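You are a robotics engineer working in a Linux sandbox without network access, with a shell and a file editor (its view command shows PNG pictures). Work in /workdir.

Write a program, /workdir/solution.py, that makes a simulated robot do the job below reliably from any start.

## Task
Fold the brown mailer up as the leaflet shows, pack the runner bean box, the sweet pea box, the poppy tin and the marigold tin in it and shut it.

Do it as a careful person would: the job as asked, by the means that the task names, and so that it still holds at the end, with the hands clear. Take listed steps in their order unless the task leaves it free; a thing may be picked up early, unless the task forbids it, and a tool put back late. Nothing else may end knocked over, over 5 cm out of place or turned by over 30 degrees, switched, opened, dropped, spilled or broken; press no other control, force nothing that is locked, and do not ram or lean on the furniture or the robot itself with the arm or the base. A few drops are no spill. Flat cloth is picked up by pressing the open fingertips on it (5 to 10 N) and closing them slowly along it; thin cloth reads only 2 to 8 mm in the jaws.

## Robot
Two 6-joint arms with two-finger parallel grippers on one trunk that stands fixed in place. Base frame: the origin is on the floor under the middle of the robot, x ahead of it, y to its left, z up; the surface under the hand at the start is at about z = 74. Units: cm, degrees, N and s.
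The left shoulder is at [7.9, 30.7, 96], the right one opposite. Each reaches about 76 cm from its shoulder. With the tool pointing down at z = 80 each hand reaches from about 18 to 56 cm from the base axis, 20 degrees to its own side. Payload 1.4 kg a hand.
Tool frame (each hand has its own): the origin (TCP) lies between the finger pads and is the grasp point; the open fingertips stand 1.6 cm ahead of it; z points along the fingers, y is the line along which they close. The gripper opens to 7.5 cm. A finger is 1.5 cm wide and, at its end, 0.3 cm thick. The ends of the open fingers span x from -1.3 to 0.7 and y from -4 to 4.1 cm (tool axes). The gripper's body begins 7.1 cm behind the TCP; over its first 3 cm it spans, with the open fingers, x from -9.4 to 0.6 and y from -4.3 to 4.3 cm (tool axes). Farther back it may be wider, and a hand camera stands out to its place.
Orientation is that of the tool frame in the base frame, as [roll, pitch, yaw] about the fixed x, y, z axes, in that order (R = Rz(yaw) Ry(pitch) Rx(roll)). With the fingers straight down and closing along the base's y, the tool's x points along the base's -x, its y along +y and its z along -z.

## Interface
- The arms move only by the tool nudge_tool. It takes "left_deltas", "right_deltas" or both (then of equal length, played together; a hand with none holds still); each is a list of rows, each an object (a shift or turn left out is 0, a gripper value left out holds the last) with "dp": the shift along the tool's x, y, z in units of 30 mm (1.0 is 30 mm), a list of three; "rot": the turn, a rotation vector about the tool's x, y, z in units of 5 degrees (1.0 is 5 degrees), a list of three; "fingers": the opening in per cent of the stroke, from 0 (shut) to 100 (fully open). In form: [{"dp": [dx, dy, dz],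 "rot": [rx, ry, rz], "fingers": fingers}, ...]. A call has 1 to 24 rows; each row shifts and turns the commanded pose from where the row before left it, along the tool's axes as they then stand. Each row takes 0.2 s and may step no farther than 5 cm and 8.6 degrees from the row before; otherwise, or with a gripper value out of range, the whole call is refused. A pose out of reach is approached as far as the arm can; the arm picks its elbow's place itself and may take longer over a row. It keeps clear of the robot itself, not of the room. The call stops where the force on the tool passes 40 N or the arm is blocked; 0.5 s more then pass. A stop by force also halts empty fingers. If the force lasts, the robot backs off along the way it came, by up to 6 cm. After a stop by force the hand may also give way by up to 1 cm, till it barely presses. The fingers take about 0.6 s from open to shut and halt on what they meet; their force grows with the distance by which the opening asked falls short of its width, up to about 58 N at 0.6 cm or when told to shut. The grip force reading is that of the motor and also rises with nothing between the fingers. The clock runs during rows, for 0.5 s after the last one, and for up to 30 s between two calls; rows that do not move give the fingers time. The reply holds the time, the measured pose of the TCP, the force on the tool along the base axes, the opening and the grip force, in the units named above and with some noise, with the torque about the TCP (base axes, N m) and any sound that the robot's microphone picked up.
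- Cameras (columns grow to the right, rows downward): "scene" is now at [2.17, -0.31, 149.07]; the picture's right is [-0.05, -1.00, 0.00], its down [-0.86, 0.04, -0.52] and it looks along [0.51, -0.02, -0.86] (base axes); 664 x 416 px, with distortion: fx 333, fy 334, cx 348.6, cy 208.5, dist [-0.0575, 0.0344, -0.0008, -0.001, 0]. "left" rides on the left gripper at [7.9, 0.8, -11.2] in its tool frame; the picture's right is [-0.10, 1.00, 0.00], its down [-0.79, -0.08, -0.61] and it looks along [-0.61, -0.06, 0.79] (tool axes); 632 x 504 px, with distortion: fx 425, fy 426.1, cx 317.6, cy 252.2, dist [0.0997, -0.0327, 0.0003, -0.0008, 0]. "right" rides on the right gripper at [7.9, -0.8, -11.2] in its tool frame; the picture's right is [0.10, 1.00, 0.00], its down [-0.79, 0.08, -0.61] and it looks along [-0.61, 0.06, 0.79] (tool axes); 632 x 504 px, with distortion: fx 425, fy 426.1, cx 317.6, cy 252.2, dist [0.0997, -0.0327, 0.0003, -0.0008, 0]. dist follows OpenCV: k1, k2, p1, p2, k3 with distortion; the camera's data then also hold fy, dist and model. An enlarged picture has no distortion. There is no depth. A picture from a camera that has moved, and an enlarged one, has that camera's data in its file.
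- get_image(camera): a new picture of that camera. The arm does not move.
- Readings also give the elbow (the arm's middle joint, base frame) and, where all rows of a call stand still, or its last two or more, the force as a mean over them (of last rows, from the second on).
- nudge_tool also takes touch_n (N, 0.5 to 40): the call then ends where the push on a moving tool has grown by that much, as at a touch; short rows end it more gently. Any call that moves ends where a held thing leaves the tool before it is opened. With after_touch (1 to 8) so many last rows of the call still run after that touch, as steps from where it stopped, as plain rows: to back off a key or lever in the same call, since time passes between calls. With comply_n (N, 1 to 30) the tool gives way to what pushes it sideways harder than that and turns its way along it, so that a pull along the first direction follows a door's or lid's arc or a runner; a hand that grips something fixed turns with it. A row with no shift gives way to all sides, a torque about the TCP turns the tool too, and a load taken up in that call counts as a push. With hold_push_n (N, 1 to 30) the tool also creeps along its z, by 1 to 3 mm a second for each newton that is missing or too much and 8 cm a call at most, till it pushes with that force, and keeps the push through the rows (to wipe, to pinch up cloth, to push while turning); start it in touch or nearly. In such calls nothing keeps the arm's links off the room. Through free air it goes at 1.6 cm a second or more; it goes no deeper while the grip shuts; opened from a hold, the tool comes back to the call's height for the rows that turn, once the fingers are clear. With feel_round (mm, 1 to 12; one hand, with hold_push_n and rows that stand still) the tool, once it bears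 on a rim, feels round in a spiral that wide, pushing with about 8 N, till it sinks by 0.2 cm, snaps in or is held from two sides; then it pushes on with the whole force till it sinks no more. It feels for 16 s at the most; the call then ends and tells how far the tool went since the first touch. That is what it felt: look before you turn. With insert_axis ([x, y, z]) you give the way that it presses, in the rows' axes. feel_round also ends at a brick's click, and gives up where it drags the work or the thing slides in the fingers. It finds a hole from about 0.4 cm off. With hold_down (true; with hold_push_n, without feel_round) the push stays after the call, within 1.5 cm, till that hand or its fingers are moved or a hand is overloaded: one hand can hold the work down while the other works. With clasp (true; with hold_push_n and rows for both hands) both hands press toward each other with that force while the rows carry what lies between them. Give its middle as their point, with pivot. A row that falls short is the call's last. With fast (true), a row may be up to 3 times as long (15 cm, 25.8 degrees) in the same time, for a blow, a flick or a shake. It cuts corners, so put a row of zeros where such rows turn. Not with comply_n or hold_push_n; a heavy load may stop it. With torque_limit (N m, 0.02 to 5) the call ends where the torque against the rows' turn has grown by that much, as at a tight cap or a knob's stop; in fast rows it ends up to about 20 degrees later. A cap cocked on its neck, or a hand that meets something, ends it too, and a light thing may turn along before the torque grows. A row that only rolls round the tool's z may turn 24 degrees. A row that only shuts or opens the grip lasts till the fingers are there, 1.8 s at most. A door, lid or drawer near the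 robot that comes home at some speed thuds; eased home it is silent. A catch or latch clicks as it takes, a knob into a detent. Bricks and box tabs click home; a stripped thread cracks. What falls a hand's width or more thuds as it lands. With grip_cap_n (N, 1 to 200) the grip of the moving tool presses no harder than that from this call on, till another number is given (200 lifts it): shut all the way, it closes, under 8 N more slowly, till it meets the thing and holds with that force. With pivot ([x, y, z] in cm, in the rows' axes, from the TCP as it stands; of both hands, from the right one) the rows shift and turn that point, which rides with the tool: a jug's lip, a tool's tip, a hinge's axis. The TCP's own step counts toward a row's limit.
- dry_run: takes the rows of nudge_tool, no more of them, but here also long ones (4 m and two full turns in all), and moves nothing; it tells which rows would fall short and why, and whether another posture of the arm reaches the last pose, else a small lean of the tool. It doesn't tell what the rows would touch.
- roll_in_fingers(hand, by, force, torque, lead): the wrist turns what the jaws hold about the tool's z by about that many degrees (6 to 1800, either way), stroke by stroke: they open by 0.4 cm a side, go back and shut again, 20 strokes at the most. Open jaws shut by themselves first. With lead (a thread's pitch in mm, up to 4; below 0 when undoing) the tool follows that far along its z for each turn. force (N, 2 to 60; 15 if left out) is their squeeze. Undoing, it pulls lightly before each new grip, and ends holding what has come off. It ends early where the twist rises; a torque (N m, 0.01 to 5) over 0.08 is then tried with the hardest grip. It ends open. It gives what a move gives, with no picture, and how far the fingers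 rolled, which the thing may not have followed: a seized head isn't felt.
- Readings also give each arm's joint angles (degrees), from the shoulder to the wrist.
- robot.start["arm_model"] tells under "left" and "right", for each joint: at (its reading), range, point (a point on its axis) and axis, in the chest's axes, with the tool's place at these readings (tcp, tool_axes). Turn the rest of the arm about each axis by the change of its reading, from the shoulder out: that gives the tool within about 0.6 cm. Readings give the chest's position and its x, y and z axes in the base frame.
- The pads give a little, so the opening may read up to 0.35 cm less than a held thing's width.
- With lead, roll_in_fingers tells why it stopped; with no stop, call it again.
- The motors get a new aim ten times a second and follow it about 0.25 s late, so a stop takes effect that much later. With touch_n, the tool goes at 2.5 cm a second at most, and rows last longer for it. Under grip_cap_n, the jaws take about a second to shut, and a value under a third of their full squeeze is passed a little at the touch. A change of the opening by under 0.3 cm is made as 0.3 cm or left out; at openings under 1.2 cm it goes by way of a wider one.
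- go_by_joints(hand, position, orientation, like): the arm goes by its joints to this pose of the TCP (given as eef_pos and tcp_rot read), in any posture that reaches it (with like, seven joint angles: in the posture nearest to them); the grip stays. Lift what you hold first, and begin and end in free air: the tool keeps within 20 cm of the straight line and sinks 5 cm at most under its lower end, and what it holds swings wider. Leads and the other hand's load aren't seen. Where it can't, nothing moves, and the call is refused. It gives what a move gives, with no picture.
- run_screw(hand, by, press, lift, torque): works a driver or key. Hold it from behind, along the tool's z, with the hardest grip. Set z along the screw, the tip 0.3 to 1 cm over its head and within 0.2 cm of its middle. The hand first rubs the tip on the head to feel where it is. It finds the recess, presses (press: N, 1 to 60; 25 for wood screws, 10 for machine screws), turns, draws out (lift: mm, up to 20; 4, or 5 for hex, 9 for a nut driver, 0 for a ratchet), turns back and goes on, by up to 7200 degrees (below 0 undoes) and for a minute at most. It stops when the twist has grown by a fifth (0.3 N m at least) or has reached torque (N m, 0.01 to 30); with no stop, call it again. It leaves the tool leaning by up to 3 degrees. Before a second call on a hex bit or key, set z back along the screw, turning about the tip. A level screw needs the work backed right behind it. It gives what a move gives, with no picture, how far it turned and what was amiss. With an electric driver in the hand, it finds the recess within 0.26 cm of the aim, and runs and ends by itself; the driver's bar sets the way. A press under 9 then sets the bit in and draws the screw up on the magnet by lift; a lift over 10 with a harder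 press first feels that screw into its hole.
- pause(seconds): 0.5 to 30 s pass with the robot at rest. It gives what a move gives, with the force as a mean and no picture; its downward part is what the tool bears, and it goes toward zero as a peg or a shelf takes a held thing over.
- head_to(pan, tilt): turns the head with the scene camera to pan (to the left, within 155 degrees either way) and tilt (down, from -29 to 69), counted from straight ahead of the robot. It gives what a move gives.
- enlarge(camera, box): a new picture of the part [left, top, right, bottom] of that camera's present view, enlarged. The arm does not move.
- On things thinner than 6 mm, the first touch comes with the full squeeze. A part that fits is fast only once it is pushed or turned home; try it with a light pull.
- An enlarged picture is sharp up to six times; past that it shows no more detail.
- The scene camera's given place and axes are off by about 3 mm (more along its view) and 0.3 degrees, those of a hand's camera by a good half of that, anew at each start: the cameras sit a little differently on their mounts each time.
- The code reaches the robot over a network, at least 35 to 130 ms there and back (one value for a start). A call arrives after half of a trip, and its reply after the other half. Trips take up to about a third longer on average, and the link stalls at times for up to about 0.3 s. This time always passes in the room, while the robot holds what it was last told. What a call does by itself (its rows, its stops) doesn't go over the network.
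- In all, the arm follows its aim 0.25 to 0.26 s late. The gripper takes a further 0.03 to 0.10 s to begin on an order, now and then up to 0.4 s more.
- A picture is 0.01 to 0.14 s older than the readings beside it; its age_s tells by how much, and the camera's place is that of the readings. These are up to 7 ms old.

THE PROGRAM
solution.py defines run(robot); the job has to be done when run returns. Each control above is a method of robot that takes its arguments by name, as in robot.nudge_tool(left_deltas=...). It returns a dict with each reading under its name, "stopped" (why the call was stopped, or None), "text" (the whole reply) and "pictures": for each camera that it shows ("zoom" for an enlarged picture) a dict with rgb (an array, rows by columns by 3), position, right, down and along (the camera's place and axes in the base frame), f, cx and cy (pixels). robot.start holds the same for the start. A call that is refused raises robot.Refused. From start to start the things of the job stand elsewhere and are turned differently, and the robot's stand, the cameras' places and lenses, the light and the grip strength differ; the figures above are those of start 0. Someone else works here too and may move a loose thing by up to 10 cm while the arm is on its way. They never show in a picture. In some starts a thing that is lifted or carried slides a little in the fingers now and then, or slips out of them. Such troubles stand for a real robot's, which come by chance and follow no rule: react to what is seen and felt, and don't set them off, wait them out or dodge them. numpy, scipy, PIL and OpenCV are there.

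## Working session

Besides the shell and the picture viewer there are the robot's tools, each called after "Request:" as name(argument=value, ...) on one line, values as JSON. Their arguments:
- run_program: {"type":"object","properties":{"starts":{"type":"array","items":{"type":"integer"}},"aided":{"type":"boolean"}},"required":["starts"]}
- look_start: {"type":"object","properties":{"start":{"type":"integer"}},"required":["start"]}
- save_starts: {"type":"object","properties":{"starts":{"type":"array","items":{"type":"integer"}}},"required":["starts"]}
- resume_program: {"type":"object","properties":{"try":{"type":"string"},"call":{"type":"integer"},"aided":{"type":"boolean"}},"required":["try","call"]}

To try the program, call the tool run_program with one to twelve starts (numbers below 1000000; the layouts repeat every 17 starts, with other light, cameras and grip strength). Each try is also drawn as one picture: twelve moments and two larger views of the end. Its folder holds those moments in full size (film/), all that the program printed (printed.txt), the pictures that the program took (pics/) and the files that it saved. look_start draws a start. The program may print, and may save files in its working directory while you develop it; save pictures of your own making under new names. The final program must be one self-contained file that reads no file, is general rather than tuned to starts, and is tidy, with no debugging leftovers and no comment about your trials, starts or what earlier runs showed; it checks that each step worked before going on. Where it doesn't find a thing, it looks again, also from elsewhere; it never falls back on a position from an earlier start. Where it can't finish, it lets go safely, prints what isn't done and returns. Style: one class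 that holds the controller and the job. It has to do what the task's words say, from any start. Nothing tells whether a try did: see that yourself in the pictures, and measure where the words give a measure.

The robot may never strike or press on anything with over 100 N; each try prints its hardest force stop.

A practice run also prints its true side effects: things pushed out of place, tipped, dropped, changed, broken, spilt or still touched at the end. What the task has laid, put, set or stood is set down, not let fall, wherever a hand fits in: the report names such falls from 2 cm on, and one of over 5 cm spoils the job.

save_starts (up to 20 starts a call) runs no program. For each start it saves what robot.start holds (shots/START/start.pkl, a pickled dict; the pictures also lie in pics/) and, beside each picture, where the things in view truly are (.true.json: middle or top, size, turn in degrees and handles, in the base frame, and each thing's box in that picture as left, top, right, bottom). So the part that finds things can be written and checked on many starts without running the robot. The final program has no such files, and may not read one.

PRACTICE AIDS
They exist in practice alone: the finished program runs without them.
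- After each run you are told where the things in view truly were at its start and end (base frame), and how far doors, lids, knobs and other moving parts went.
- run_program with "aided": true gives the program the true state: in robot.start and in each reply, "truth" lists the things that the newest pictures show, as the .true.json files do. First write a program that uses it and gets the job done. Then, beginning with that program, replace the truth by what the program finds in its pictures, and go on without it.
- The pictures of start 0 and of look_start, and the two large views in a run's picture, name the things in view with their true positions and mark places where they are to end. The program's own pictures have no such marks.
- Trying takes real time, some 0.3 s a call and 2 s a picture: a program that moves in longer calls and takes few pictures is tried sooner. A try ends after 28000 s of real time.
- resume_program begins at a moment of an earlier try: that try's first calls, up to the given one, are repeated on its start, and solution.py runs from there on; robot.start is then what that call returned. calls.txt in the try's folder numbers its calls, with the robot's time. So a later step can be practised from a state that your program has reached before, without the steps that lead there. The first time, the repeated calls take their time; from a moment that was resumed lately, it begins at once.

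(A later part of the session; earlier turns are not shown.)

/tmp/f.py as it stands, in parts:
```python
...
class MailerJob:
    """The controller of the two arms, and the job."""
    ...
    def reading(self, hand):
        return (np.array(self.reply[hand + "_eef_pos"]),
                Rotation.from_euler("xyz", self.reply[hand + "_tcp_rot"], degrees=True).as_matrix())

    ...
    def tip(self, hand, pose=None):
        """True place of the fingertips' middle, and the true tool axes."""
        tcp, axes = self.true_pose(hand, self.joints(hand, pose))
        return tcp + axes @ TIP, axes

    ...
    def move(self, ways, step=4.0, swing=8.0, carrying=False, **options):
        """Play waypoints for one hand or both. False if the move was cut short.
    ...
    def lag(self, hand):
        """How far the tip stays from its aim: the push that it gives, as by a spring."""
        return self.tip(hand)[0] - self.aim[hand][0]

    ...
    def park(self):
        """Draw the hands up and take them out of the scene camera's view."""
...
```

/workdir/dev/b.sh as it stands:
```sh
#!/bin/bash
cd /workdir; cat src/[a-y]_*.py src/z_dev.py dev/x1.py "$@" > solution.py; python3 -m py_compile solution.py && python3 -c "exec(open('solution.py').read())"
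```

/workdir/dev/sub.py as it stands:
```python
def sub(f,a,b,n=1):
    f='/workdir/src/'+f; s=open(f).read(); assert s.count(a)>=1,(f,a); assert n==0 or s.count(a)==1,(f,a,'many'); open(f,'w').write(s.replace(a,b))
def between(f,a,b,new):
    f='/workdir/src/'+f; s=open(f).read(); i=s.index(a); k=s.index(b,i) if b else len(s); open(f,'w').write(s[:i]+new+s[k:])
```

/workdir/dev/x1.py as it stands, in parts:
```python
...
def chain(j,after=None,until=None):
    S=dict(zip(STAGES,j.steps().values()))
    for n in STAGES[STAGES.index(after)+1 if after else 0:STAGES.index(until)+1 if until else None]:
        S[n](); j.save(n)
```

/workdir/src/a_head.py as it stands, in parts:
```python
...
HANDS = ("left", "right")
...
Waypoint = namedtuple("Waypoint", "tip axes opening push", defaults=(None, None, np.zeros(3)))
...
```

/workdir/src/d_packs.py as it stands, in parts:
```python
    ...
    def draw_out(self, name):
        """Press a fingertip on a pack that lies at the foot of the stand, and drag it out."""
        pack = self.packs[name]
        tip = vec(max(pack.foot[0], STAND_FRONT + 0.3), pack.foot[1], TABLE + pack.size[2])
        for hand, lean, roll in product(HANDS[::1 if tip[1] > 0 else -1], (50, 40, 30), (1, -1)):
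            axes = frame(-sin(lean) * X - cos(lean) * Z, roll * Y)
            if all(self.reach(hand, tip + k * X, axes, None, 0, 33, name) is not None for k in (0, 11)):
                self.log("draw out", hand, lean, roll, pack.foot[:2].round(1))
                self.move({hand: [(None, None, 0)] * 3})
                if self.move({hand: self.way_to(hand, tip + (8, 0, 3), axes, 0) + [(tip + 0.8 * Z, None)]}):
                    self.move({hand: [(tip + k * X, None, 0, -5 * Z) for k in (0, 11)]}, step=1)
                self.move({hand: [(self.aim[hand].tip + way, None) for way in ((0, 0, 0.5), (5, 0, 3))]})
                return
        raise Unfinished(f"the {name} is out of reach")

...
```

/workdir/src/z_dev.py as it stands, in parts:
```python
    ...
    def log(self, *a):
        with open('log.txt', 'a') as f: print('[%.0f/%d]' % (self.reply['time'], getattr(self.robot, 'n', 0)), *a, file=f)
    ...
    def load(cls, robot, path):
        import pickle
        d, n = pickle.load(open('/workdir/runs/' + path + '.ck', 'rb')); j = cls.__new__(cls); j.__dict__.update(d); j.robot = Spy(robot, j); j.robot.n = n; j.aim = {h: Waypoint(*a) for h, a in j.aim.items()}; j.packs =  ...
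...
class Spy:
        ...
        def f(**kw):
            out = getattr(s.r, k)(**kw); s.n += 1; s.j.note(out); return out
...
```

```bash
cd /workdir && ls runs | tail -12; cat runs/107_start234/log.txt | tail -40; ls runs/107_start234/pics | tail -30; cat src/z_dev.py
```

```text
102_start205
102_start210
102_start213
102_start215
102_start217
102_start234
103_start200
103_start234
104_start234
105_start234
106_start234
107_start234
[174/126] found (array([ 13.9, -40.1]), 37, np.float64(0.23)) [14.3, -39.1, 74.8] -160.0
[174/126] draw out right 50 -1 [ 13.9 -40.1]
[191/151] lookout ['marigold tin']
[204/156] found (array([ 14. , -39.7]), 37, np.float64(0.18)) [14.3, -39.1, 74.8] -160.0
[222/181] lookout ['marigold tin']
[235/186] found (array([ 14. , -39.4]), 36, np.float64(0.18)) [14.2, -38.6, 74.8] -160.0
[235/186] draw out right 50 -1 [ 14.  -39.4]
[251/211] lookout ['marigold tin']
[264/216] found (array([ 14.1, -39. ]), 37, np.float64(0.21)) [14.2, -38.6, 74.8] -160.0
[264/235] lookout ['marigold tin']
[278/240] stage poppy tin [ 42. -24.] [ 38.   -43.25]
[281/242] take poppy tin ('r', 180, 30, 0, 0.5) [0.1 0. ] 0
[287/244] gap 4.18 7.9 [ 0.1 -0.   0.3]
[297/248] set down True 4.16 [ 0.5 -0.3  0.6]
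[303/271] lookout ['marigold tin']
[316/276] lookout ['marigold tin']
[327/281] lookout ['marigold tin']
[335/285] lookout ['marigold tin']
[342/289] lookout ['marigold tin']
[347/293] lookout ['marigold tin']
[351/297] lookout ['marigold tin']
[358/301] lookout ['marigold tin']
[365/305] lookout ['marigold tin']
[374/309] lookout ['marigold tin']
[384/313] lookout ['marigold tin']
[388/317] lookout ['marigold tin']
[392/321] lookout ['marigold tin']
[398/325] lookout ['marigold tin']
[405/329] lookout ['marigold tin']
[413/333] lookout ['marigold tin']
Traceback (most recent call last):
  File "solution.py", line 2056, in run
    try: f(robot)
         ~^^^^^^^
  File "solution.py", line 2077, in run
    j.clear_table(); j.save('clear')
    ~~~~~~~~~~~~~^^
  File "solution.py", line 1228, in clear_table
    raise Unfinished("not all the packs were found")
<run_path>.Unfinished: not all the packs were found
374_right.json
374_right.png
375_scene.json
375_scene.png
378_left.json
378_left.png
379_scene.json
379_scene.png
382_right.json
382_right.png
383_scene.json
383_scene.png
386_left.json
386_left.png
387_scene.json
387_scene.png
390_right.json
390_right.png
391_scene.json
391_scene.png
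394_left.json
394_left.png
395_scene.json
395_scene.png
398_right.json
398_right.png
399_scene.json
399_scene.png
401_zoom.json
401_zoom.png
    # ----- development only -----
    calls = 0
    clicks = 0
    astray = False
    shots = 0
    truth = None
    def log(self, *a):
        with open('log.txt', 'a') as f: print('[%.0f/%d]' % (self.reply['time'], getattr(self.robot, 'n', 0)), *a, file=f)
    def dev_set(self, **k): self.__dict__.update(k)
    def dev_route(self, hand, spread, best, least, ends):
        if least > 3: self.log('route', hand, round(spread), len(best), round(least, 1), np.round(ends, 1))
    def dev_inside(self, name, shown, opening):
        t = (self.truth or {}).get(name)
        self.log('in', name, 'area %.1f u %.1f' % (shown.sum() / 16, opening[shown, 0].sum() / max(shown.sum(), 1)), *(['true', (self.axes.T @ (t['centre'] - self.origin)).round(1), t['yaw'], t['tilt']] if t else []))
    def dev_look(self, picture, guesses, loose, found, misfit):
        import pickle
        ab = lambda k: ''.join(w[0] for w in k.split()) if ' ' in k else k
        self.shots += 1; d = dict(pic=picture, guesses=[tuple(g) for g in guesses], found=tuple(found), top=self.top, leaflet=self.leaflet, locked=list(self.locked)); err = ''
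        if 'brown mailer' in (self.truth or {}):
            m = self.truth['brown mailer']; n = self.robot.n; A = self.truth_angles(n); d.update(truth=m, angles=A)
            e = found.axes.T @ (found.origin - m['centre'])
            err = '| err %.1f %.1f/%.0f ' % (*e[:2], wrap(turn_of(found.axes)[2] - m['yaw'])) + ' '.join('%s:%.0f' % (ab(k), a) for k, a in A.items() if abs(a - found.angles[k]) > 5) + (' tilt %s' % m['tilt'] if m['tilt'] else '')
        pickle.dump(d, open('view%02d.pkl' % self.shots, 'wb'))
        skip = [h + ' ' + p for h in self.locked for p in LOCKED_SIDE]
        self.log('LOOK%d' % self.shots, '%.1f %.1f/%.0f' % (*found.origin[:2], turn_of(found.axes)[2]), ' '.join('%s:%.0f' % (ab(k), a) for k, a in found.angles.items() if abs(a) > 5 and k not in skip), 'mis %.3f' % misfit, err)
    def trace(self, deltas):
        self.note(self.reply)
        extra=[l[:110] for l in self.reply['text'].split('\n') if not l.startswith(('time','left_','right_','chest','head','left joints','right joints')) and 'as much as was asked' not in l and 'stops so far' not in l and 'heard: click' not in l]
        if extra: self.log('!!', extra); open('stops.txt','a').write('call %d\n%s\n%s\n' % (self.robot.n, self.reply['text'], {h: (a.tip, a.axes[:,2], a.push) for h, a in self.aim.items()}))
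    def note(self, r):
        if self.truth is None: self.truth = {}
        for t in r.get('truth', []): self.truth[t['name'].replace('brown mailer ', '')] = dict(t, when=self.robot.n)
    def true_angles(self):
        return {''.join(w[0] for w in k.split()): round(t['now']) for k, t in self.truth.items() if 'now' in t and abs(t['now']) > 1.5 and t['when'] >= self.robot.n - 1 and not (k.split()[0] in self.locked and 'wing' not in k) and not (self.locked and k in ('front wall', 'back wall'))}
    def show(self, tag, *hands):
        m = self.truth.get('brown mailer', {})
        self.log(tag, *['%s uvw %s lag %s' % (h[0], (self.axes.T @ (self.tip(h)[0] - self.origin)).round(1), (self.axes.T @ self.lag(h)).round(1)) for h in hands], str(self.true_angles()).replace("'", ''), self.where())
    def st(self, tag, *hands):
        self.log(tag,str(self.true_angles()).replace("'",'').replace(': ',':').replace(', ',' '),*['%s(%.1f %.1f %.1f) F(%.0f %.0f %.0f)'%(h[0],*(self.axes.T@(self.tip(h)[0]-self.origin)),*(self.axes.T@self.reply[h+'_ft_force'])) for h in hands],self.where())
    def sl(self, tag, h):
        A=self.truth_angles(); self.log(tag,'gap %.2f grip %.0f'%(self.gap(h),self.reply[h+'_gripper_force']),'o%.1f t%.1f i%.1f f%.0f b%.0f'%tuple(A.get(k,-1) for k in (h+' outer',h+' top',h+' inner','front','back')),'(%.1f %.1f %.1f) Fz %.0f'%(*(self.axes.T@(self.tip(h)[0]-self.origin)),self.reply[h+'_ft_force'][2]),'CLICK'*self.clicks)
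    def sync(self):
        m=self.truth['brown mailer']; self.origin=vec(*m['centre'][:2],TABLE); self.axes=turn(Z,m['yaw']); self.angles=self.truth_angles()
    def truth_angles(self, since=0):
        N={'front wall':'front','back wall':'back','tuck flap':'flap'}
        return {N.get(k,k).replace('lid wing','wing').replace('wall top','top').replace(' wall',''):t['now'] for k,t in self.truth.items() if 'now' in t and t['when'] >= since}
    def where(self):
        if 'brown mailer' not in self.truth: return ''
        m = self.truth['brown mailer']; d = self.axes.T @ (m['centre'] - self.origin)
        return 'box %.1f %.1f %.1f/%.0f%s' % (*d, wrap(m['yaw'] - turn_of(self.axes)[2]), ' tilt %s' % m['tilt'] if m['tilt'] else '')
    def snap(self, name, where=(0, 3, 3), r=16):
        if isinstance(where, str):
            p = self.hand_view(where)
        else:
            p = self.scene([self.at(*where)], r)
        self.shots += 1; cv2.imwrite('s%02d_%s.png' % (self.shots, name), p['rgb'][:, :, ::-1]); return p
    def save(self, name):
        import pickle, os
        d = {k: v for k, v in self.__dict__.items() if k != 'robot'}; d['aim'] = {h: tuple(a) for h, a in self.aim.items()}; d['packs'] = {k: tuple(p) for k, p in self.packs.items()}; d['seen'] = tuple(self.seen)
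        pickle.dump((d, self.robot.n), open(name + '.ck', 'wb')); self.log('CHECKPOINT', name, os.path.basename(os.getcwd()), 'call', self.robot.n)
    @classmethod
    def load(cls, robot, path):
        import pickle
        d, n = pickle.load(open('/workdir/runs/' + path + '.ck', 'rb')); j = cls.__new__(cls); j.__dict__.update(d); j.robot = Spy(robot, j); j.robot.n = n; j.aim = {h: Waypoint(*a) for h, a in j.aim.items()}; j.packs = {k: Pack(*p) for k, p in d.get('packs', {}).items()}; j.seen = State(*d['seen']) if 'seen' in d else None; return j
    @classmethod
    def fresh(cls, robot):
        j = cls(robot); j.robot = Spy(robot, j); j.note(robot.start); return j

class Spy:
    def __init__(s, r, j): s.r = r; s.n = 0; s.j = j; s.start = r.start; s.Refused = r.Refused
    def __getattr__(s, k):
        def f(**kw):
            out = getattr(s.r, k)(**kw); s.n += 1; s.j.note(out); return out
        return f
np.set_printoptions(precision=2, suppress=True, linewidth=220)
```

```bash
cd /workdir && cat src/i_job.py src/g_pack.py; sed -n 1,80p src/c_vision.py
```

```text
    # ----- The job -----

    def repeat(self, action, done, *outcomes, tries=4):
        """Act and look until the mailer is as wanted. Outcomes are what a failed try may leave."""
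        for _ in range(tries):
            if done():
                return
            try:
                action()
            except Interrupted as trouble:
                print(f"Looking again: {trouble}.")
                self.log("INTERRUPTED", trouble)
                self.let_go()
            self.look(*outcomes)
        if not done():
            raise Unfinished("the card does not stay as it should")

    def prepare(self):
        """Find the table and the blank, and calibrate both arms on the blank."""
        self.move({hand: [(None, None, 0)] for hand in HANDS})
        self.park()
        for head in HEAD_VIEWS:
            self.robot.head_to(**head)
            try:
                self.survey()
                self.find_blank()
                break
            except Unfinished as trouble:
                print(f"Looking again: {trouble}.")
        else:
            raise Unfinished("the flat mailer was not found")
        for hand in HANDS:
            self.calibrate(hand)

    def face_robot(self):
        if len(self.locked) == 2:
            self.repeat(self.square_up, lambda: self.is_facing(1.3), tries=6)
        elif not self.is_facing(2):
            self.repeat(self.carry, self.is_facing, tries=6)

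    def do_walls(self):
        self.place_blank()
        self.repeat(self.raise_walls, lambda: min(self.angles["front"], self.angles["back"]) > 72,
                    dict(front=84, back=14, floor=12), dict(front=20, back=6, floor=6), dict(front=84, back=40))
        self.repeat(self.carry, self.is_facing, tries=6)

    def do_ears(self):
        for hand in HANDS[::-1]:
            self.repeat(lambda: self.fold_ears(hand), lambda: not self.ears_out(hand), dict(front=78, back=66))

    def do_side(self, hand):
        def parts(*angles):
            return {f"{hand} {part}": angle for part, angle in zip(LOCKED_SIDE, angles)}

        def act():
            if self.angles[hand + " outer"] < 15 and self.ears_out(hand):
                self.fold_ears(hand)
            else:
                self.lock_side(hand)

        self.clicks = 0
        self.repeat(act, lambda: self.clicks >= 2 and self.angles[hand + " outer"] > 80,
                    parts(0, 2, 14), parts(48, 15, 25), parts(50, 45, 60), tries=5)
        self.angles.update(locked_side(hand))
        self.seen = self.state()
        self.locked.append(hand)
        self.press_side(hand)

    def do_creases(self):
        for hand in HANDS:
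            self.repeat(lambda: self.crease_wing(hand), lambda: self.angles[hand + " wing"] > 85, {hand + " wing": 62})
        self.repeat(self.crease_flap, lambda: self.angles["flap"] > 28)

    def do_lid(self):
        self.repeat(self.tuck, lambda: self.angles["lid"] > 86,
                    dict(lid=24, flap=58), dict(lid=44, flap=50), dict(lid=55, flap=35))

    def steps(self):
        return {"finding the mailer": self.prepare,
                "laying the seed packs aside": self.clear_table,
                "raising the front and back walls": self.do_walls,
                "folding the ears in": self.do_ears,
                "locking the right side": lambda: self.do_side("right"),
                "locking the left side": lambda: self.do_side("left"),
                "packing the seeds": self.pack,
                "bending the wings and the flap in": self.do_creases,
                "shutting the lid": self.do_lid}

    def work(self):
        steps = self.steps()
        for k, step in enumerate(steps.values()):
            try:
                step()
            except (Unfinished, self.robot.Refused) as trouble:
                print(f"Stopped, as {trouble}. Not done: {'; '.join(list(steps)[k:])}.")
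                with suppress(self.robot.Refused):
                    self.let_go()
                    self.park()
                return
        print("The mailer is folded, packed and shut.")

    # ----- Packing -----

    def stack_height(self, u):
        """How high a pack comes to lie at this place in the mailer."""
        return max([CARD] + [top for middle, top in self.packed.values() if abs(middle - u) < 4.4])

    def put_in(self, name):
        """Carry a pack from the table over the mailer's rim, and set it down on the lower of two stacks."""
        grasp, heading = self.plan_grasp(name, self.packs[name], True)
        hand = grasp.hand
        if self.take(name, grasp, heading):
            u, axes = min((3.3 * SIDE[hand], -3.3 * SIDE[hand]), key=self.stack_height), self.axes @ turn(Z, 90)
            point = Waypoint(self.at(u, 0.3, self.stack_height(u)) + axes @ grasp.tip, axes @ grasp.axes)
            beside = self.at(18 * SIDE[hand], -1, 3.5)
            over = np.r_[point.tip[:2], TABLE + 8]
            del self.packs[name]
            self.move({hand: [(self.aim[hand].tip + 3.2 * Z, None)]}, step=1.5, carrying=True)
            self.set_down(grasp, self.way_to(hand, beside, point.axes) + [
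                (np.r_[beside[:2], over[2]], None), (over, None), (point.tip + 1.5 * Z, None), point])
            self.move({hand: [(np.r_[self.aim[hand].tip[:2], over[2]], None)]}, step=1.5)
        self.move({hand: [(None, None, 7.5)] * 2}, grip_cap_n=200)
        self.draw_back(hand, 6)

    def place_inside(self, name):
        """Where along the mailer a pack shows through the opening; None if it is not in there."""
        picture = self.scene([self.at(0, 0, 3)], 12)
        opening = np.dstack(np.meshgrid(np.arange(-9, 9, 0.25), np.arange(-5.3, 5.3, 0.25), 6))
        shown = sample(self.pack_mask(picture, name), project(picture, self.origin + opening @ self.axes.T)) > 0.5
        self.dev_inside(name, shown, opening)
        return opening[shown, 0].mean() if shown.sum() / 16 > 4 else None

    def pack(self):
        for name, kind in PACKS.items():
            for _ in range(6):
                self.clear_table()
                self.put_in(name)
                self.look()
                if (u := self.place_inside(name)) is not None:
                    self.packed[name] = u, self.stack_height(u) + kind.size[2]
                    self.packs.pop(name, None)
                    break
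            else:
                raise Unfinished(f"the {name} would not go in")
    # ----- Seeing the flat blank -----

    def scene(self, points=None, margin=3.0):
        """A picture from the head, enlarged round the given points."""
        shift, rotation = self.scene_fix

        def mended(picture):
            position, view = camera_pose(picture)
            return posed(picture, position + shift, rotation @ view)

        if points is None:
            self.overview = self.robot.get_image(camera="scene")["pictures"]["scene"]
            return mended(self.overview)
        corners = np.reshape(points, (-1, 1, 3)) + margin * np.vstack([np.eye(3), -np.eye(3)])
        pixels = project(mended(self.overview), corners.reshape(-1, 3))
        size = vec(*self.overview["rgb"].shape[1::-1])
        box = np.r_[np.clip(pixels.min(0), 0, size - 40), np.clip(pixels.max(0), 40, size)]
        reply = self.robot.enlarge(camera="scene", box=[int(b) for b in box])
        return mended(reply["pictures"]["zoom"])

    def hand_view(self, hand):
        picture = self.robot.get_image(camera=hand)["pictures"][hand]
        return posed(picture, *self.true_camera(hand, *self.true_pose(hand, self.joints(hand))))

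    @staticmethod
    def colours(picture):
        """Masks of the card and of the table, and every pixel's hue without the colour cast."""
        logs = np.log(cv2.GaussianBlur(picture["rgb"].astype(np.float32), (0, 0), 0.8) + 4)
        hue = logs[..., :2] - logs[..., 1:]
        some, centre = hue[::4, ::4].reshape(-1, 2), TABLE_HUE
        for radius in (0.12, 0.09, 0.06, 0.05):
            near = np.linalg.norm(some - centre, axis=1) < radius
            if near.sum() > 100:
                centre = some[near].mean(0)
        hue = hue - 0.8 * (centre - TABLE_HUE)
        table = np.linalg.norm(hue - TABLE_HUE, axis=2) < 0.11
        card = np.all((hue > (0.06, 0.14)) & (hue < (0.33, 0.5)), axis=2)
        return card, table, hue

    def match_blank(self, picture, origin, axes, reach, turns, scale):
        """The blank's pose, near the given one, that best fits the picture's colours."""
        card, table, _ = self.colours(picture)
        half, span = int(30 * scale), int((30 + reach) * scale)
        middle = vec(0, 7, 0)
        grid = np.arange(-span, span + 1) / scale
        plane = np.dstack([*np.meshgrid(grid, grid), np.full((len(grid),) * 2, CARD)])
        seen = sample(card * 1.0 - table, project(picture, origin + (plane + middle) @ axes.T))
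        found = []
        for angle in turns:
            shape = np.zeros((2 * half + 1,) * 2, np.uint8)
            corners = (OUTLINE - middle[:2]) @ turn(Z, angle)[:2, :2].T * scale + half
            cv2.fillPoly(shape, [np.round(corners * 8).astype(np.int32)], 1, shift=3)
            pattern = 2.0 * shape - cv2.dilate(shape, np.ones((int(4 * scale) + 1,) * 2, np.uint8))
            fit = cv2.matchTemplate(seen, pattern.astype(np.float32), cv2.TM_CCORR)
            _, score, _, place = cv2.minMaxLoc(fit)
            found.append((score, angle, (vec(*place) - (span - half)) / scale))
        _, angle, shift = max(found, key=lambda f: f[0])
        turned = axes @ turn(Z, angle)
        return origin + axes @ (middle + np.r_[shift, 0]) - turned @ middle, turned

    @staticmethod
    def find_edges(picture, layers, points, normals, reach):
        """Look across each expected edge for the step from card to table."""
        red, card, table = layers
        pixels = project(picture, points)
        tangent = project(picture, points + 0.05 * np.cross(Z, normals)) - pixels
        across = tangent[:, ::-1] * (1, -1) / (np.linalg.norm(tangent, axis=1)[:, None] + 1e-9)
        outward = project(picture, points + 0.05 * normals) - pixels
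        across *= np.sign(np.sum(across * outward, axis=1))[:, None]
        steps = np.arange(-reach - 6, reach + 6.01, 0.5)
        lines = (pixels[:, None] + steps[:, None] * across[:, None]).transpose(2, 0, 1)[::-1]
        level = map_coordinates(red, lines, order=1, mode="nearest")
        on_card, on_table = (map_coordinates(mask, lines, order=0) for mask in (card, table))
        drop = np.pad(level[:, :-2] - level[:, 2:], ((0, 0), (1, 1)))
        k = np.arange(12, len(steps) - 12)
        score = drop[:, k] * (on_card[:, k - 5] & on_card[:, k - 9]
                              & (on_table[:, k + 5] | on_table[:, k + 8] | on_table[:, k + 12]))
        best, each = k[score.argmax(1)], np.arange(len(points))
        a, b, c = (drop[each, best + n] for n in (-1, 0, 1))
        offset = steps[best] + np.clip(0.25 * (a - c) / np.minimum(a - 2 * b + c, -1e-6), -0.5, 0.5)
```

```bash
cd /workdir && ls runs/107_start234/pics | grep png | tr '\n' ' ' ; python3 - <<'E'
import cv2,glob,numpy as np
fs=sorted(glob.glob('runs/107_start234/pics/*_left.png')+glob.glob('runs/107_start234/pics/*_right.png'))
print([f.split('/')[-1] for f in fs])
E
```

```text
090_zoom.png 091_zoom.png 092_zoom.png 093_zoom.png 094_zoom.png 096_zoom.png 097_zoom.png 098_zoom.png 099_zoom.png 100_zoom.png 101_zoom.png 102_zoom.png 103_zoom.png 104_zoom.png 105_zoom.png 108_left.png 109_scene.png 121_zoom.png 122_zoom.png 123_zoom.png 124_zoom.png 134_zoom.png 135_zoom.png 136_zoom.png 137_zoom.png 146_zoom.png 147_zoom.png 148_zoom.png 158_zoom.png 159_zoom.png 160_zoom.png 161_zoom.png 162_zoom.png 163_zoom.png 164_zoom.png 165_zoom.png 166_zoom.png 167_zoom.png 168_zoom.png 169_zoom.png 170_zoom.png 171_zoom.png 172_zoom.png 173_zoom.png 174_zoom.png 175_zoom.png 176_zoom.png 178_left.png 179_scene.png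 190_zoom.png 191_zoom.png 192_zoom.png 193_zoom.png 194_zoom.png 195_zoom.png 196_zoom.png 197_zoom.png 198_zoom.png 199_zoom.png 200_zoom.png 201_zoom.png 202_zoom.png 203_zoom.png 204_zoom.png 205_zoom.png 206_zoom.png 207_zoom.png 208_zoom.png 210_left.png 211_scene.png 222_zoom.png 223_zoom.png 224_zoom.png 225_zoom.png 226_zoom.png 227_zoom.png 228_zoom.png 229_zoom.png 230_zoom.png 231_zoom.png 232_zoom.png 233_zoom.png 234_zoom.png 235_zoom.png 236_zoom.png 237_zoom.png 238_zoom.png 239_zoom.png 240_zoom.png 242_left.png 243_scene.png 253_zoom.png 254_zoom.png 255_zoom.png 256_zoom.png 257_zoom.png 258_zoom.png 259_zoom.png 260_zoom.png 261_zoom.png 262_zoom.png 263_zoom.png 264_zoom.png 265_zoom.png 266_zoom.png 267_zoom.png 268_zoom.png 269_zoom.png 270_zoom.png 271_zoom.png 274_left.png 275_scene.png 278_zoom.png 279_zoom.png 280_zoom.png 281_zoom.png 282_zoom.png 283_zoom.png 284_zoom.png 285_zoom.png 286_zoom.png 287_zoom.png 288_zoom.png 289_zoom.png 290_zoom.png 291_zoom.png 292_zoom.png 293_zoom.png 294_zoom.png 295_zoom.png 296_zoom.png 298_left.png 299_scene.png 303_right.png 316_zoom.png 317_zoom.png 318_zoom.png 319_zoom.png 320_zoom.png 321_zoom.png 322_zoom.png 323_zoom.png 324_zoom.png 325_zoom.png 326_zoom.png 327_zoom.png 328_zoom.png 329_zoom.png 330_zoom.png 331_zoom.png 332_zoom.png 333_zoom.png 334_zoom.png 336_left.png 337_scene.png 341_right.png 342_scene.png 346_left.png 347_scene.png 350_right.png 351_scene.png 354_left.png 355_scene.png 358_right.png 359_scene.png 362_left.png 363_scene.png 366_right.png 367_scene.png 370_left.png 371_scene.png 374_right.png 375_scene.png 378_left.png 379_scene.png 382_right.png 383_scene.png 386_left.png 387_scene.png 390_right.png 391_scene.png 394_left.png 395_scene.png 398_right.png 399_scene.png 401_zoom.png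 ['108_left.png', '178_left.png', '210_left.png', '242_left.png', '274_left.png', '298_left.png', '303_right.png', '336_left.png', '341_right.png', '346_left.png', '350_right.png', '354_left.png', '358_right.png', '362_left.png', '366_right.png', '370_left.png', '374_right.png', '378_left.png', '382_right.png', '386_left.png', '390_right.png', '394_left.png', '398_right.png']
```

```bash
cd /workdir && python3 - <<'E'
import cv2,numpy as np
d='runs/107_start234/pics/'
ims=[cv2.imread(d+n+'.png') for n in ('298_left','336_left','341_right','346_left','350_right','358_right')]
ims=[cv2.resize(i,(474,378)) for i in ims]
cv2.imwrite('/tmp/m.png',np.vstack([np.hstack(ims[:3]),np.hstack(ims[3:])]))
E
```

```text
(no output)
```

View /tmp/m.png

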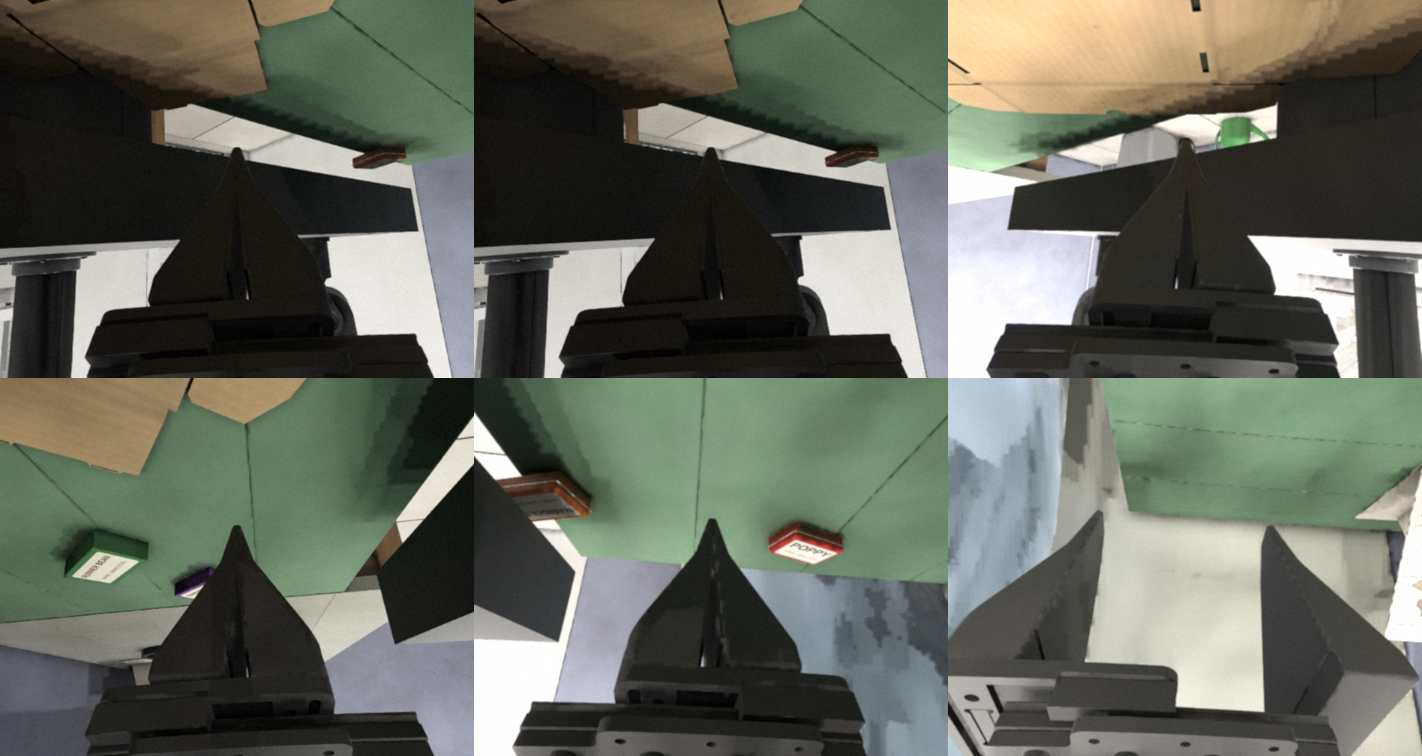

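```bash
cd /workdir && python3 - <<'E'
exec(open('/workdir/dev/sub.py').read())
sub('d_packs.py',"""                    self.move({hand: [(tip + k * X, None, 0, -5 * Z) for k in (0, 11)]}, step=1)
""","""                    for deeper in (0, 0.4, 0.8):
                        self.move({hand: [(tip - deeper * Z, None, 0, -5 * Z)]}, step=1)
                        self.log("lag", self.lag(hand).round(2))
                        if self.lag(hand)[2] > -0.2:
                            break
                    self.move({hand: [(tip + (11, 0, -deeper), None, 0, -5 * Z)]}, step=1)
""")
E
cat dev/e35.py; cat dev/x1.py | head -30; grep -n CHECK runs/102_start200/log.txt runs/102_start234/log.txt; sed -n 1,30p runs/102_start234/log.txt;  sed -n 1,30p runs/102_start200/log.txt
```

```text
@guarded
def run(robot):
    chain(MailerJob.fresh(robot))
STAGES='prep clear walls ears side1 side2 pack crease shut'.split()
def lean(toward,deg,x): return frame(-Z*cos(deg)+toward*sin(deg),x)
def uvw(j,h): return j.axes.T@(j.tip(h)[0]-j.origin)
def guarded(f):
    def run(robot):
        import traceback
        try: f(robot)
        except Exception as e:
            open('log.txt','a').write(traceback.format_exc()); print('FAILED',repr(e))
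        cv2.imwrite('end.png',robot.enlarge(camera='scene',box=[170,60,520,330])['pictures']['zoom']['rgb'][:,:,::-1])
    return run
def chain(j,after=None,until=None):
    S=dict(zip(STAGES,j.steps().values()))
    for n in STAGES[STAGES.index(after)+1 if after else 0:STAGES.index(until)+1 if until else None]:
        S[n](); j.save(n)
runs/102_start200/log.txt:3:[50/44] CHECKPOINT prep 102_start200 call 44
runs/102_start234/log.txt:3:[48/44] CHECKPOINT prep 102_start234 call 44
[27/25] calibration left 8 [0.06 0.03 0.  ]
[48/44] calibration right 8 [-0.01 -0.02  0.  ]
[48/44] CHECKPOINT prep 102_start234 call 44
[48/53] stage sweet pea box [31. 42.] [34.   54.75]
[51/55] take sweet pea box ('l', 0, 30, 0, 0.5) [-0.  -0.1] 1
[57/57] gap 4.73 6.3 [-0.  -0.   0.1]
[62/60] set down True 4.73 [-0.  -0.1 -0. ]
[68/68] stage marigold tin [ 23. -32.] [ 38.   -43.25]
[71/70] take marigold tin ('r', -12, 30, 0, 0.5) [-4.4  4.3] 4
[76/92] lookout ['marigold tin']
[83/96] lookout ['marigold tin']
[90/100] lookout ['marigold tin']
[99/104] lookout ['marigold tin']
[103/108] lookout ['marigold tin']
[109/112] lookout ['marigold tin']
[117/116] lookout ['marigold tin']
[122/120] lookout ['marigold tin']
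[128/124] lookout ['marigold tin']
[137/128] lookout ['marigold tin']
[141/132] lookout ['marigold tin']
[147/136] lookout ['marigold tin']
Traceback (most recent call last):
  File "solution.py", line 2036, in run
    try: f(robot)
         ~^^^^^^^
  File "solution.py", line 2047, in run
    chain(MailerJob.fresh(robot))
    ~~~~~^^^^^^^^^^^^^^^^^^^^^^^^
  File "solution.py", line 2044, in chain
    S[n](); j.save(n)
[28/25] calibration left 8 [ 0.05 -0.01  0.  ]
[50/44] calibration right 8 [-0.    0.02  0.  ]
[50/44] CHECKPOINT prep 102_start200 call 44
[50/48] stage sweet pea box [31. 42.] [34.   54.75]
[54/50] take sweet pea box ('l', 0, 30, 0, 0.5) [0.2 0.2] 0
[60/52] gap 4.68 12.3 [0.  0.  0.1]
[66/55] set down True 4.68 [ 0.1 -0.   0.2]
[72/63] stage marigold tin [ 24. -32.] [ 38.   -43.25]
[75/65] take marigold tin ('r', -12, 30, 0, 0.5) [-4.7 -4.3] 1
[80/87] lookout ['marigold tin']
[88/91] lookout ['marigold tin']
[96/95] lookout ['marigold tin']
[106/99] lookout ['marigold tin']
[110/103] lookout ['marigold tin']
[116/107] lookout ['marigold tin']
[124/111] lookout ['marigold tin']
[129/115] lookout ['marigold tin']
[136/119] lookout ['marigold tin']
[146/123] lookout ['marigold tin']
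[150/127] lookout ['marigold tin']
[156/131] lookout ['marigold tin']
Traceback (most recent call last):
  File "solution.py", line 2036, in run
    try: f(robot)
         ~^^^^^^^
  File "solution.py", line 2047, in run
    chain(MailerJob.fresh(robot))
    ~~~~~^^^^^^^^^^^^^^^^^^^^^^^^
  File "solution.py", line 2044, in chain
    S[n](); j.save(n)
```

```bash
cd /workdir && cat > dev/e54.py <<'E'
@guarded
def run(robot):
    import os
    s=os.path.basename(os.getcwd()).split('_')[-1]
    j=MailerJob.load(robot,'102_%s/prep'%s); j.reply=robot.start; j.astray=True
    for h in HANDS:
        j.command[h]=j.reading(h); j.aim[h]=Waypoint(*j.tip(h))
    j.park()
    chain(j,after='prep')
E
dev/b.sh dev/e54.py; sed -n 60,75p runs/102_start200/calls.txt | cut -c1-150
```

```text
60 71.6 s enlarge
61 72.0 s enlarge
62 72.1 s enlarge
63 72.3 s enlarge
64 75.4 s nudge_tool
65 75.5 s get_image
66 76.6 s nudge_tool
67 77.8 s nudge_tool
68 80.4 s nudge_tool
69 80.5 s enlarge
70 80.8 s enlarge
71 81.0 s enlarge
72 81.2 s enlarge
73 81.4 s enlarge
74 81.5 s enlarge
75 81.7 s enlarge
```

Request:
resume_program(try="102_start200", call=68, aided=true)

```text
start 200: the program ran to its end; ended at 1078 s after 389 calls; force stops 0; side effects: none; picture: runs/108_start200/film.png
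truly, at the start (base frame, cm): brown mailer middle [27.0, 11.5, 74.1], turned -123.0 degrees; runner bean box middle [42.6, 44.3, 75.0], turned -136.0 degrees; brown mailer inside top [27.3, 11.3, 74.3], turned -123.0 degrees; sweet pea box middle [31.2, 42.4, 74.9], turned -174.0 degrees; poppy tin middle [41.3, -24.1, 74.8], turned -62.0 degrees; marigold tin middle [23.2, -31.4, 74.8], turned -159.0 degrees; brown mailer right back ear middle [27.4, -3.3, 74.1], turned to 0.0 degrees (shut 90.0, open 0.0); brown mailer right outer wall middle [19.9, 0.6, 74.1], turned to -0.0 degrees (shut 90.0, open 0.0); brown mailer right wall top middle [18.1, -2.1, 74.1], turned to 0.0 degrees (shut 90.0, open 0.0); brown mailer right lid wing middle [35.2, -7.1, 74.1], turned to 0.0 degrees (shut 90.0, open 0.0); brown mailer right inner wall middle [16.4, -4.8, 74.1], turned to 0.0 degrees (shut 90.0, open 0.0); brown mailer back wall middle [34.2, 6.8, 74.1], turned to -0.0 degrees (shut 90.0, open 0.0); brown mailer left front ear middle [26.6, 26.4, 74.1], turned to -0.0 degrees (shut 90.0, open 0.0); brown mailer left wall top middle [35.8, 25.1, 74.1], turned to 0.0 degrees (shut 90.0, open 0.0); brown mailer left inner wall middle [37.6, 27.8, 74.1], turned to 0.0 degrees (shut 90.0, open 0.0); brown mailer left outer wall middle [34.1, 22.4, 74.1], turned to -0.0 degrees (shut 90.0, open 0.0)
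truly, at the end (base frame, cm): sweet pea box middle [38.8, 0.5, 75.2], turned 176.0 degrees; brown mailer left wall top middle [39.2, 13.4, 80.0], turned to 82.5 degrees (shut 90.0, open 0.0); brown mailer left outer wall middle [39.2, 13.7, 77.1], turned to 89.6 degrees (shut 90.0, open 0.0); brown mailer left inner wall middle [39.1, 13.0, 77.2], turned to 96.7 degrees (shut 90.0, open 0.0)
truly, parts that move: brown mailer right back ear turns from 90 (shut) to 0 (open) degrees: 0 at the start, -23.5 to 154.3 on the way, 89.5 at the end; brown mailer right outer wall turns from 90 (shut) to 0 (open) degrees: -0 at the start, -0 to 90.5 on the way, 89.6 at the end; brown mailer right wall top turns from 90 (shut) to 0 (open) degrees: 0 at the start, 0 to 98.8 on the way, 82.4 at the end; brown mailer right lid wing turns from 90 (shut) to 0 (open) degrees: 0 at the start, 0 to 165.5 on the way, 99 at the end; brown mailer right inner wall turns from 90 (shut) to 0 (open) degrees: 0 at the start, -0.1 to 110.9 on the way, 96.9 at the end; brown mailer back wall turns from 90 (shut) to 0 (open) degrees: -0 at the start, -0 to 146.1 on the way, 91.2 at the end; brown mailer left front ear turns from 90 (shut) to 0 (open) degrees: -0 at the start, -14.4 to 168.7 on the way, 89.5 at the end; brown mailer left wall top turns from 90 (shut) to 0 (open) degrees: 0 at the start, 0 to 98.9 on the way, 82.5 at the end
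Looking again: a move was cut short.
```

```bash
cd /workdir && cut -c1-220 runs/108_start200/log.txt | grep -v "held thing left" | sed -n 1,200p | grep -v "^\[[0-9/]*\] LOOK" | head -90; tail -5 runs/108_start200/log.txt | cut -c1-300
```

```text
[82/61] lookout ['marigold tin']
[97/66] stage poppy tin [ 42. -25.] [ 38.   -43.25]
[100/68] take poppy tin ('r', 180, 30, 0, 0.5) [ 0. -0.] -1
[107/70] gap 4.18 11.5 [0.  0.2 0.1]
[113/73] set down True 4.18 [-0.1  0.1  0.2]
[120/96] lookout ['marigold tin']
[135/101] draw out right 40 1 [ 17.9 -37.7]
[143/104] lag [ 0.47 -0.12  0.07]
[152/111] stage marigold tin [ 29. -37.] [ 52.   -43.25]
[156/113] take marigold tin ('r', 180, 30, 0, 0.5) [ 0.2 -0.1] 1
[161/115] gap 6.16 9.9 [-0.1 -0.   0.1]
[170/118] set down True 6.16 [-0.1  0.1  0.1]
[176/126] CHECKPOINT clear 108_start200 call 126
[176/126] slide 16.6 -> 0.3 [array([-11.4,  11.9]), array([ 9.1, 22.7])] 9 [0, 0, 15, 0]
[210/138] lift 12 lag 0.05 {bw:28 low:3 fw:11} l(-2.8 -4.2 9.6) F(0 -11 3) box -0.0 0.9 2.9/-0 tilt 29
[212/139] rocked {bw:5} box 0.0 0.2 0.7/-0 tilt 5
[215/140] ramp {bw:5} l(-3.2 -13.2 0.8) F(0 0 1) box 0.0 0.2 0.7/-0 tilt 5
[226/145] front over {bw:6 lfe:-9 fw:140 rfe:-9} l(-3.2 -2.8 2.1) F(0 -4 14) box 0.0 0.2 0.1/-0
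[230/146] ramp {bw:6 lfe:-12 fw:142 rfe:-12} r(-3.1 29.5 0.7) F(1 -0 1) box 0.0 0.2 0.1/-0
[237/148] back over {bw:139 lfe:-13 fw:143 lbe:-3 l:2 rfe:-12} r(-2.6 1.6 4.1) F(4 6 6) l(-3.1 -2.7 2.0) F(-0 -4 13) box 0.0 0.2 0.1/-0
[237/151] pressed {rbe:-24 bw:146 lfe:-14 fw:143 lbe:-24} r(-2.6 1.5 3.8) F(-1 6 8) l(-3.1 -2.7 2.1) F(-0 -6 12) box 0.0 0.2 0.1/-0
[292/155] carry left 8
[316/161] carry left 9
[337/167] CHECKPOINT walls 108_start200 call 167
[346/169] pinned {bw:83 fw:76 lbe:-10} l(-2.9 -3.6 0.3) F(-5 -3 23) box -0.4 -0.3 0.1/0
[353/171] behind {rbe:-10 bw:83 fw:76} r(13.2 9.7 1.7) F(1 -1 1) box -0.4 -0.3 0.1/0
[356/172] right back ear {rbe:154 bw:68 fw:76} r(5.9 5.2 3.7) F(2 -2 -2) box -0.6 -0.1 0.1/1
[380/176] behind {rbe:92 bw:68 fw:76 lbe:-10} r(13.6 -9.3 2.4) F(-1 0 1) box -0.6 -0.1 0.1/1
[384/177] right front ear {rbe:92 bw:68 fw:74 lbe:-10 rfe:159} r(6.4 -3.9 2.9) F(2 -2 1) box -0.5 -0.1 0.1/1
[419/186] pinned {rbe:92 bw:69 fw:76 rfe:98} r(3.0 -1.2 0.3) F(5 -2 23) box -0.3 -0.1 0.1/-1
[423/187] behind {rbe:92 bw:69 fw:76 lbe:-10 rfe:98} l(-13.2 10.2 1.4) F(0 -3 2) box -0.3 -0.1 0.1/-1
[427/188] left back ear {rbe:92 bw:72 fw:77 lbe:142 rfe:97} l(-6.3 5.1 3.4) F(-1 -2 0) box 0.1 0.5 0.1/-5
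[450/192] behind {rbe:92 bw:72 fw:77 lbe:85 rfe:97} l(-13.5 -9.5 2.5) F(1 -1 1) box 0.1 0.6 0.1/-5
[454/193] left front ear {rbe:92 bw:72 lfe:86 fw:86 lbe:85 rfe:95} l(-9.7 -3.7 2.3) F(-14 1 7) box 0.1 0.6 0.1/-5
[475/200] pinned {rbe:92 bw:72 lfe:46 fw:84 lbe:85 rfe:95} r(3.2 -1.3 0.2) F(5 -1 23) box -0.4 -0.1 0.1/-1
[480/201] behind {rbe:92 bw:72 lfe:46 fw:84 lbe:85 rfe:95} l(-13.3 2.9 4.0) F(1 -3 1) box -0.4 -0.1 0.1/-1
[481/202] left back ear {rbe:92 bw:71 lfe:46 fw:84 lbe:160 rfe:95} l(-6.0 5.1 3.6) F(-1 -5 2) box -0.4 -0.1 0.1/-1
[506/207] behind {rbe:92 bw:71 lfe:46 fw:84 rfe:95} l(-13.5 -9.6 2.3) F(-1 -0 0) box -0.4 -0.1 0.1/-1
[510/208] left front ear {rbe:92 bw:71 lfe:168 fw:76 lbe:96 rfe:95} l(-6.4 -4.5 3.3) F(-0 -1 1) box -0.4 -0.1 0.1/-1
[534/214] CHECKPOINT ears 108_start200 call 214
[546/217] pinned {rbe:92 bw:71 lfe:101 fw:77 lbe:96 rfe:95} l(0.3 -2.0 0.2) F(-4 -1 24) box -0.3 -0.2 0.1/-1
[562/224] square {rbe:92 bw:87 lfe:101 fw:86 lbe:96 rfe:95} box -0.3 -0.2 0.1/-1
[572/228] lift 8 lag -0.29 {rbe:92 rwt:16 riw:30 bw:87 lfe:101 fw:86 lbe:96 rfe:95} r(18.7 -0.0 4.6) F(7 5 3) box -0.3 -0.2 0.1/-1
[576/230] ramp {rbe:92 rwt:2 riw:11 bw:87 lfe:101 fw:86 lbe:96 rfe:95} r(23.7 0.2 0.9) F(0 -1 0) box -0.3 -0.2 0.1/-1
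[582/232] up {rbe:92 row:90 rwt:13 riw:23 bw:87 lfe:101 fw:86 lbe:96 rfe:95} r(11.6 -0.1 7.3) F(3 -2 1) box -0.3 -0.2 0.1/-1
[584/233] over {rbe:92 row:89 rwt:97 riw:28 bw:87 lfe:101 fw:86 lbe:96 rfe:92} r(10.0 -0.1 3.4) F(0 0 3) box -0.3 -0.2 0.1/-1
[586/234] gap 4.6 gap 4.43 grip 2 o88.5 t97.9 i35.8 f86 b87 (7.9 0.0 3.0) Fz 0 
[587/235] gap 3.2 gap 3.02 grip 2 o90.4 t98.8 i54.3 f86 b87 (8.4 0.1 1.9) Fz 6 
[593/238] gap 2.3 gap 2.34 grip 2 o89.6 t83.3 i82.1 f86 b86 (9.0 -0.1 1.1) Fz 4 
[599/242] pinched gap 0.94 grip 6 o90.0 t69.1 i110.9 f86 b86 (9.8 -0.1 1.3) Fz -2 
[600/243]   down 9 gap 0.94 grip 7 o89.9 t72.8 i107.4 f86 b86 (9.9 -0.4 1.1) Fz 6 
[601/244]   down 14 gap 0.94 grip 7 o89.9 t80.4 i100.0 f86 b86 (10.0 -0.5 0.9) Fz 11 CLICKCLICK
[628/253] pressed gap 0.00 grip 37 o89.5 t82.3 i96.9 f88 b88 (9.8 0.0 6.2) Fz -1 CLICKCLICK
[634/256] CHECKPOINT side1 108_start200 call 256
[644/259] pinned {lfe:101 lbe:96} r(0.2 -1.8 0.0) F(8 -5 26) box -0.3 -0.2 0.1/-0
[653/263] lift 8 lag -0.14 {lfe:101 lwt:12 liw:42} l(-18.3 -0.3 5.0) F(-7 -1 4) box -0.3 -0.2 0.1/-0
[657/265] ramp {lfe:101 liw:17} l(-23.7 0.2 0.9) F(2 -1 1) box -0.3 -0.2 0.1/-0
[663/267] up {lfe:101 lwt:10 liw:32 low:91 lbe:96} l(-11.6 -0.2 7.2) F(-2 1 0) box -0.3 -0.2 0.1/-0
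[666/268] over {lfe:101 lwt:84 liw:39 low:90 lbe:96} l(-10.0 -0.3 3.7) F(1 -1 2) box -0.3 -0.2 0.1/-0
[667/269] gap 4.6 gap 4.39 grip 1 o90.5 t97.4 i36.3 f88 b88 (-7.9 -0.3 2.9) Fz 3 
[668/270] gap 3.2 gap 3.10 grip 2 o90.5 t98.9 i54.2 f88 b88 (-8.6 -0.3 1.9) Fz 5 
[672/272] gap 2.3 gap 2.34 grip 3 o89.9 t84.7 i79.5 f88 b88 (-9.0 -0.2 1.5) Fz 6 
[678/276] pinched gap 0.94 grip 6 o89.9 t73.1 i107.1 f88 b88 (-9.4 -0.4 1.7) Fz -2 
[679/277]   down 9 gap 0.94 grip 6 o89.8 t75.4 i104.8 f88 b88 (-9.5 -0.9 1.4) Fz 7 
[680/278]   down 14 gap 0.94 grip 7 o89.7 t80.2 i100.1 f89 b88 (-9.5 -0.9 1.2) Fz 10 CLICKCLICK
[703/287] pressed gap 0.00 grip 37 o89.6 t82.5 i96.8 f89 b89 (-9.7 0.2 6.3) Fz 0 CLICKCLICK
[708/290] CHECKPOINT side2 108_start200 call 290
[713/296] take runner bean box ('l', 0, 30, 0, 0.5) [0.3 0.3] 0
[718/298] gap 5.15 5.7 [0.1 0.  0.1]
[726/301] set down True 5.15 [-0.2  0.1 -0. ]
[736/308] in runner bean box area 9.3 u -2.7 true [-3.7 -0.3  1.3] 176.0 0
[741/313] take sweet pea box ('l', 0, 30, 0, 0.5) [0.3 0.6] 3
[747/315] gap 4.72 10.4 [-0.1 -0.   0.1]
[756/319] set down True 4.72 [-0.1  0.   0. ]
[766/326] in sweet pea box area 11.6 u 3.3 true [ 2.8 -0.1  1.2] 174.0 0
[771/330] take poppy tin ('r', 0, 30, 0, 0.5) [0.4 0.2] 0
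[777/332] gap 4.18 11.9 [0.1 0.1 0.1]
[785/335] set down True 4.18 [-0.2 -0.2 -0.1]
[795/342] in poppy tin area 10.2 u 4.0 true [ 3.4 -0.5  2.9] -3.0 0
[802/345] take marigold tin ('r', 180, 30, 0, 0.5) [0.1 0. ] 0
[808/347] gap 4.18 6.6 [0.2 0.1 0.1]
[818/351] set down True 4.18 [-0.1 -0.3 -0.1]
[828/358] in marigold tin area 9.1 u -2.2 true [-3.2 -0.   3.1] -4.0 0
[828/358] CHECKPOINT pack 108_start200 call 358
[836/360] gripped 0.25 {} r(4.8 -5.7 4.2) F(1 1 1) box -0.4 -0.1 0.2/-1
[843/363] gripped 0.22 {} l(-11.8 5.9 11.6) F(-1 0 -0) box -0.4 -0.1 0.2/-1
[847/364] twisted {llw:114 l:-4} l(-7.9 3.2 11.8) F(-2 -1 -1) r(5.0 -5.7 4.0) F(-0 -0 9) box -0.4 -0.2 0.2/-1 tilt 1
[865/367] wing free {llw:62} l(-14.4 5.1 11.5) F(2 -4 -2) box -0.4 -0.2 0.1/-1
[869/368] wing pinched 1.08 {llw:167 l:-2} l(-5.8 5.4 11.6) F(-2 -2 1) r(5.0 -5.7 4.0) F(0 -0 10) box -0.4 -0.2 0.1/-1
[903/376] gripped 0.25 {llw:100} l(-4.8 -5.7 4.2) F(-1 0 0) box -0.4 -0.1 0.2/-1
[1054/425] lid 69 5.5 lag 0.4 {rlw:99 llw:100 l:70 tf:116} l(0.9 -2.6 8.2) F(-1 -6 4) box -0.2 -0.0 0.1/-1
[1056/426] taken {rlw:99 llw:100 l:73 tf:102} l(1.0 -5.1 7.7) F(1 1 3) r(1.0 6.7 3.4) F(-1 5 -3) box -0.3 -0.5 0.1/-1
[1058/427] pressed {rlw:99 llw:100 l:91 tf:88} l(0.6 -5.6 5.2) F(2 -0 17) box -0.3 -0.5 0.1/-1
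[1075/432] LOOK20 38.8 3.3/-92 front:89 back:90 lid:91 flap:84 lw:100 rw:102 mis 0.000 | err 0.3 0.1/-0 
[1075/432] CHECKPOINT shut 108_start200 call 432
```

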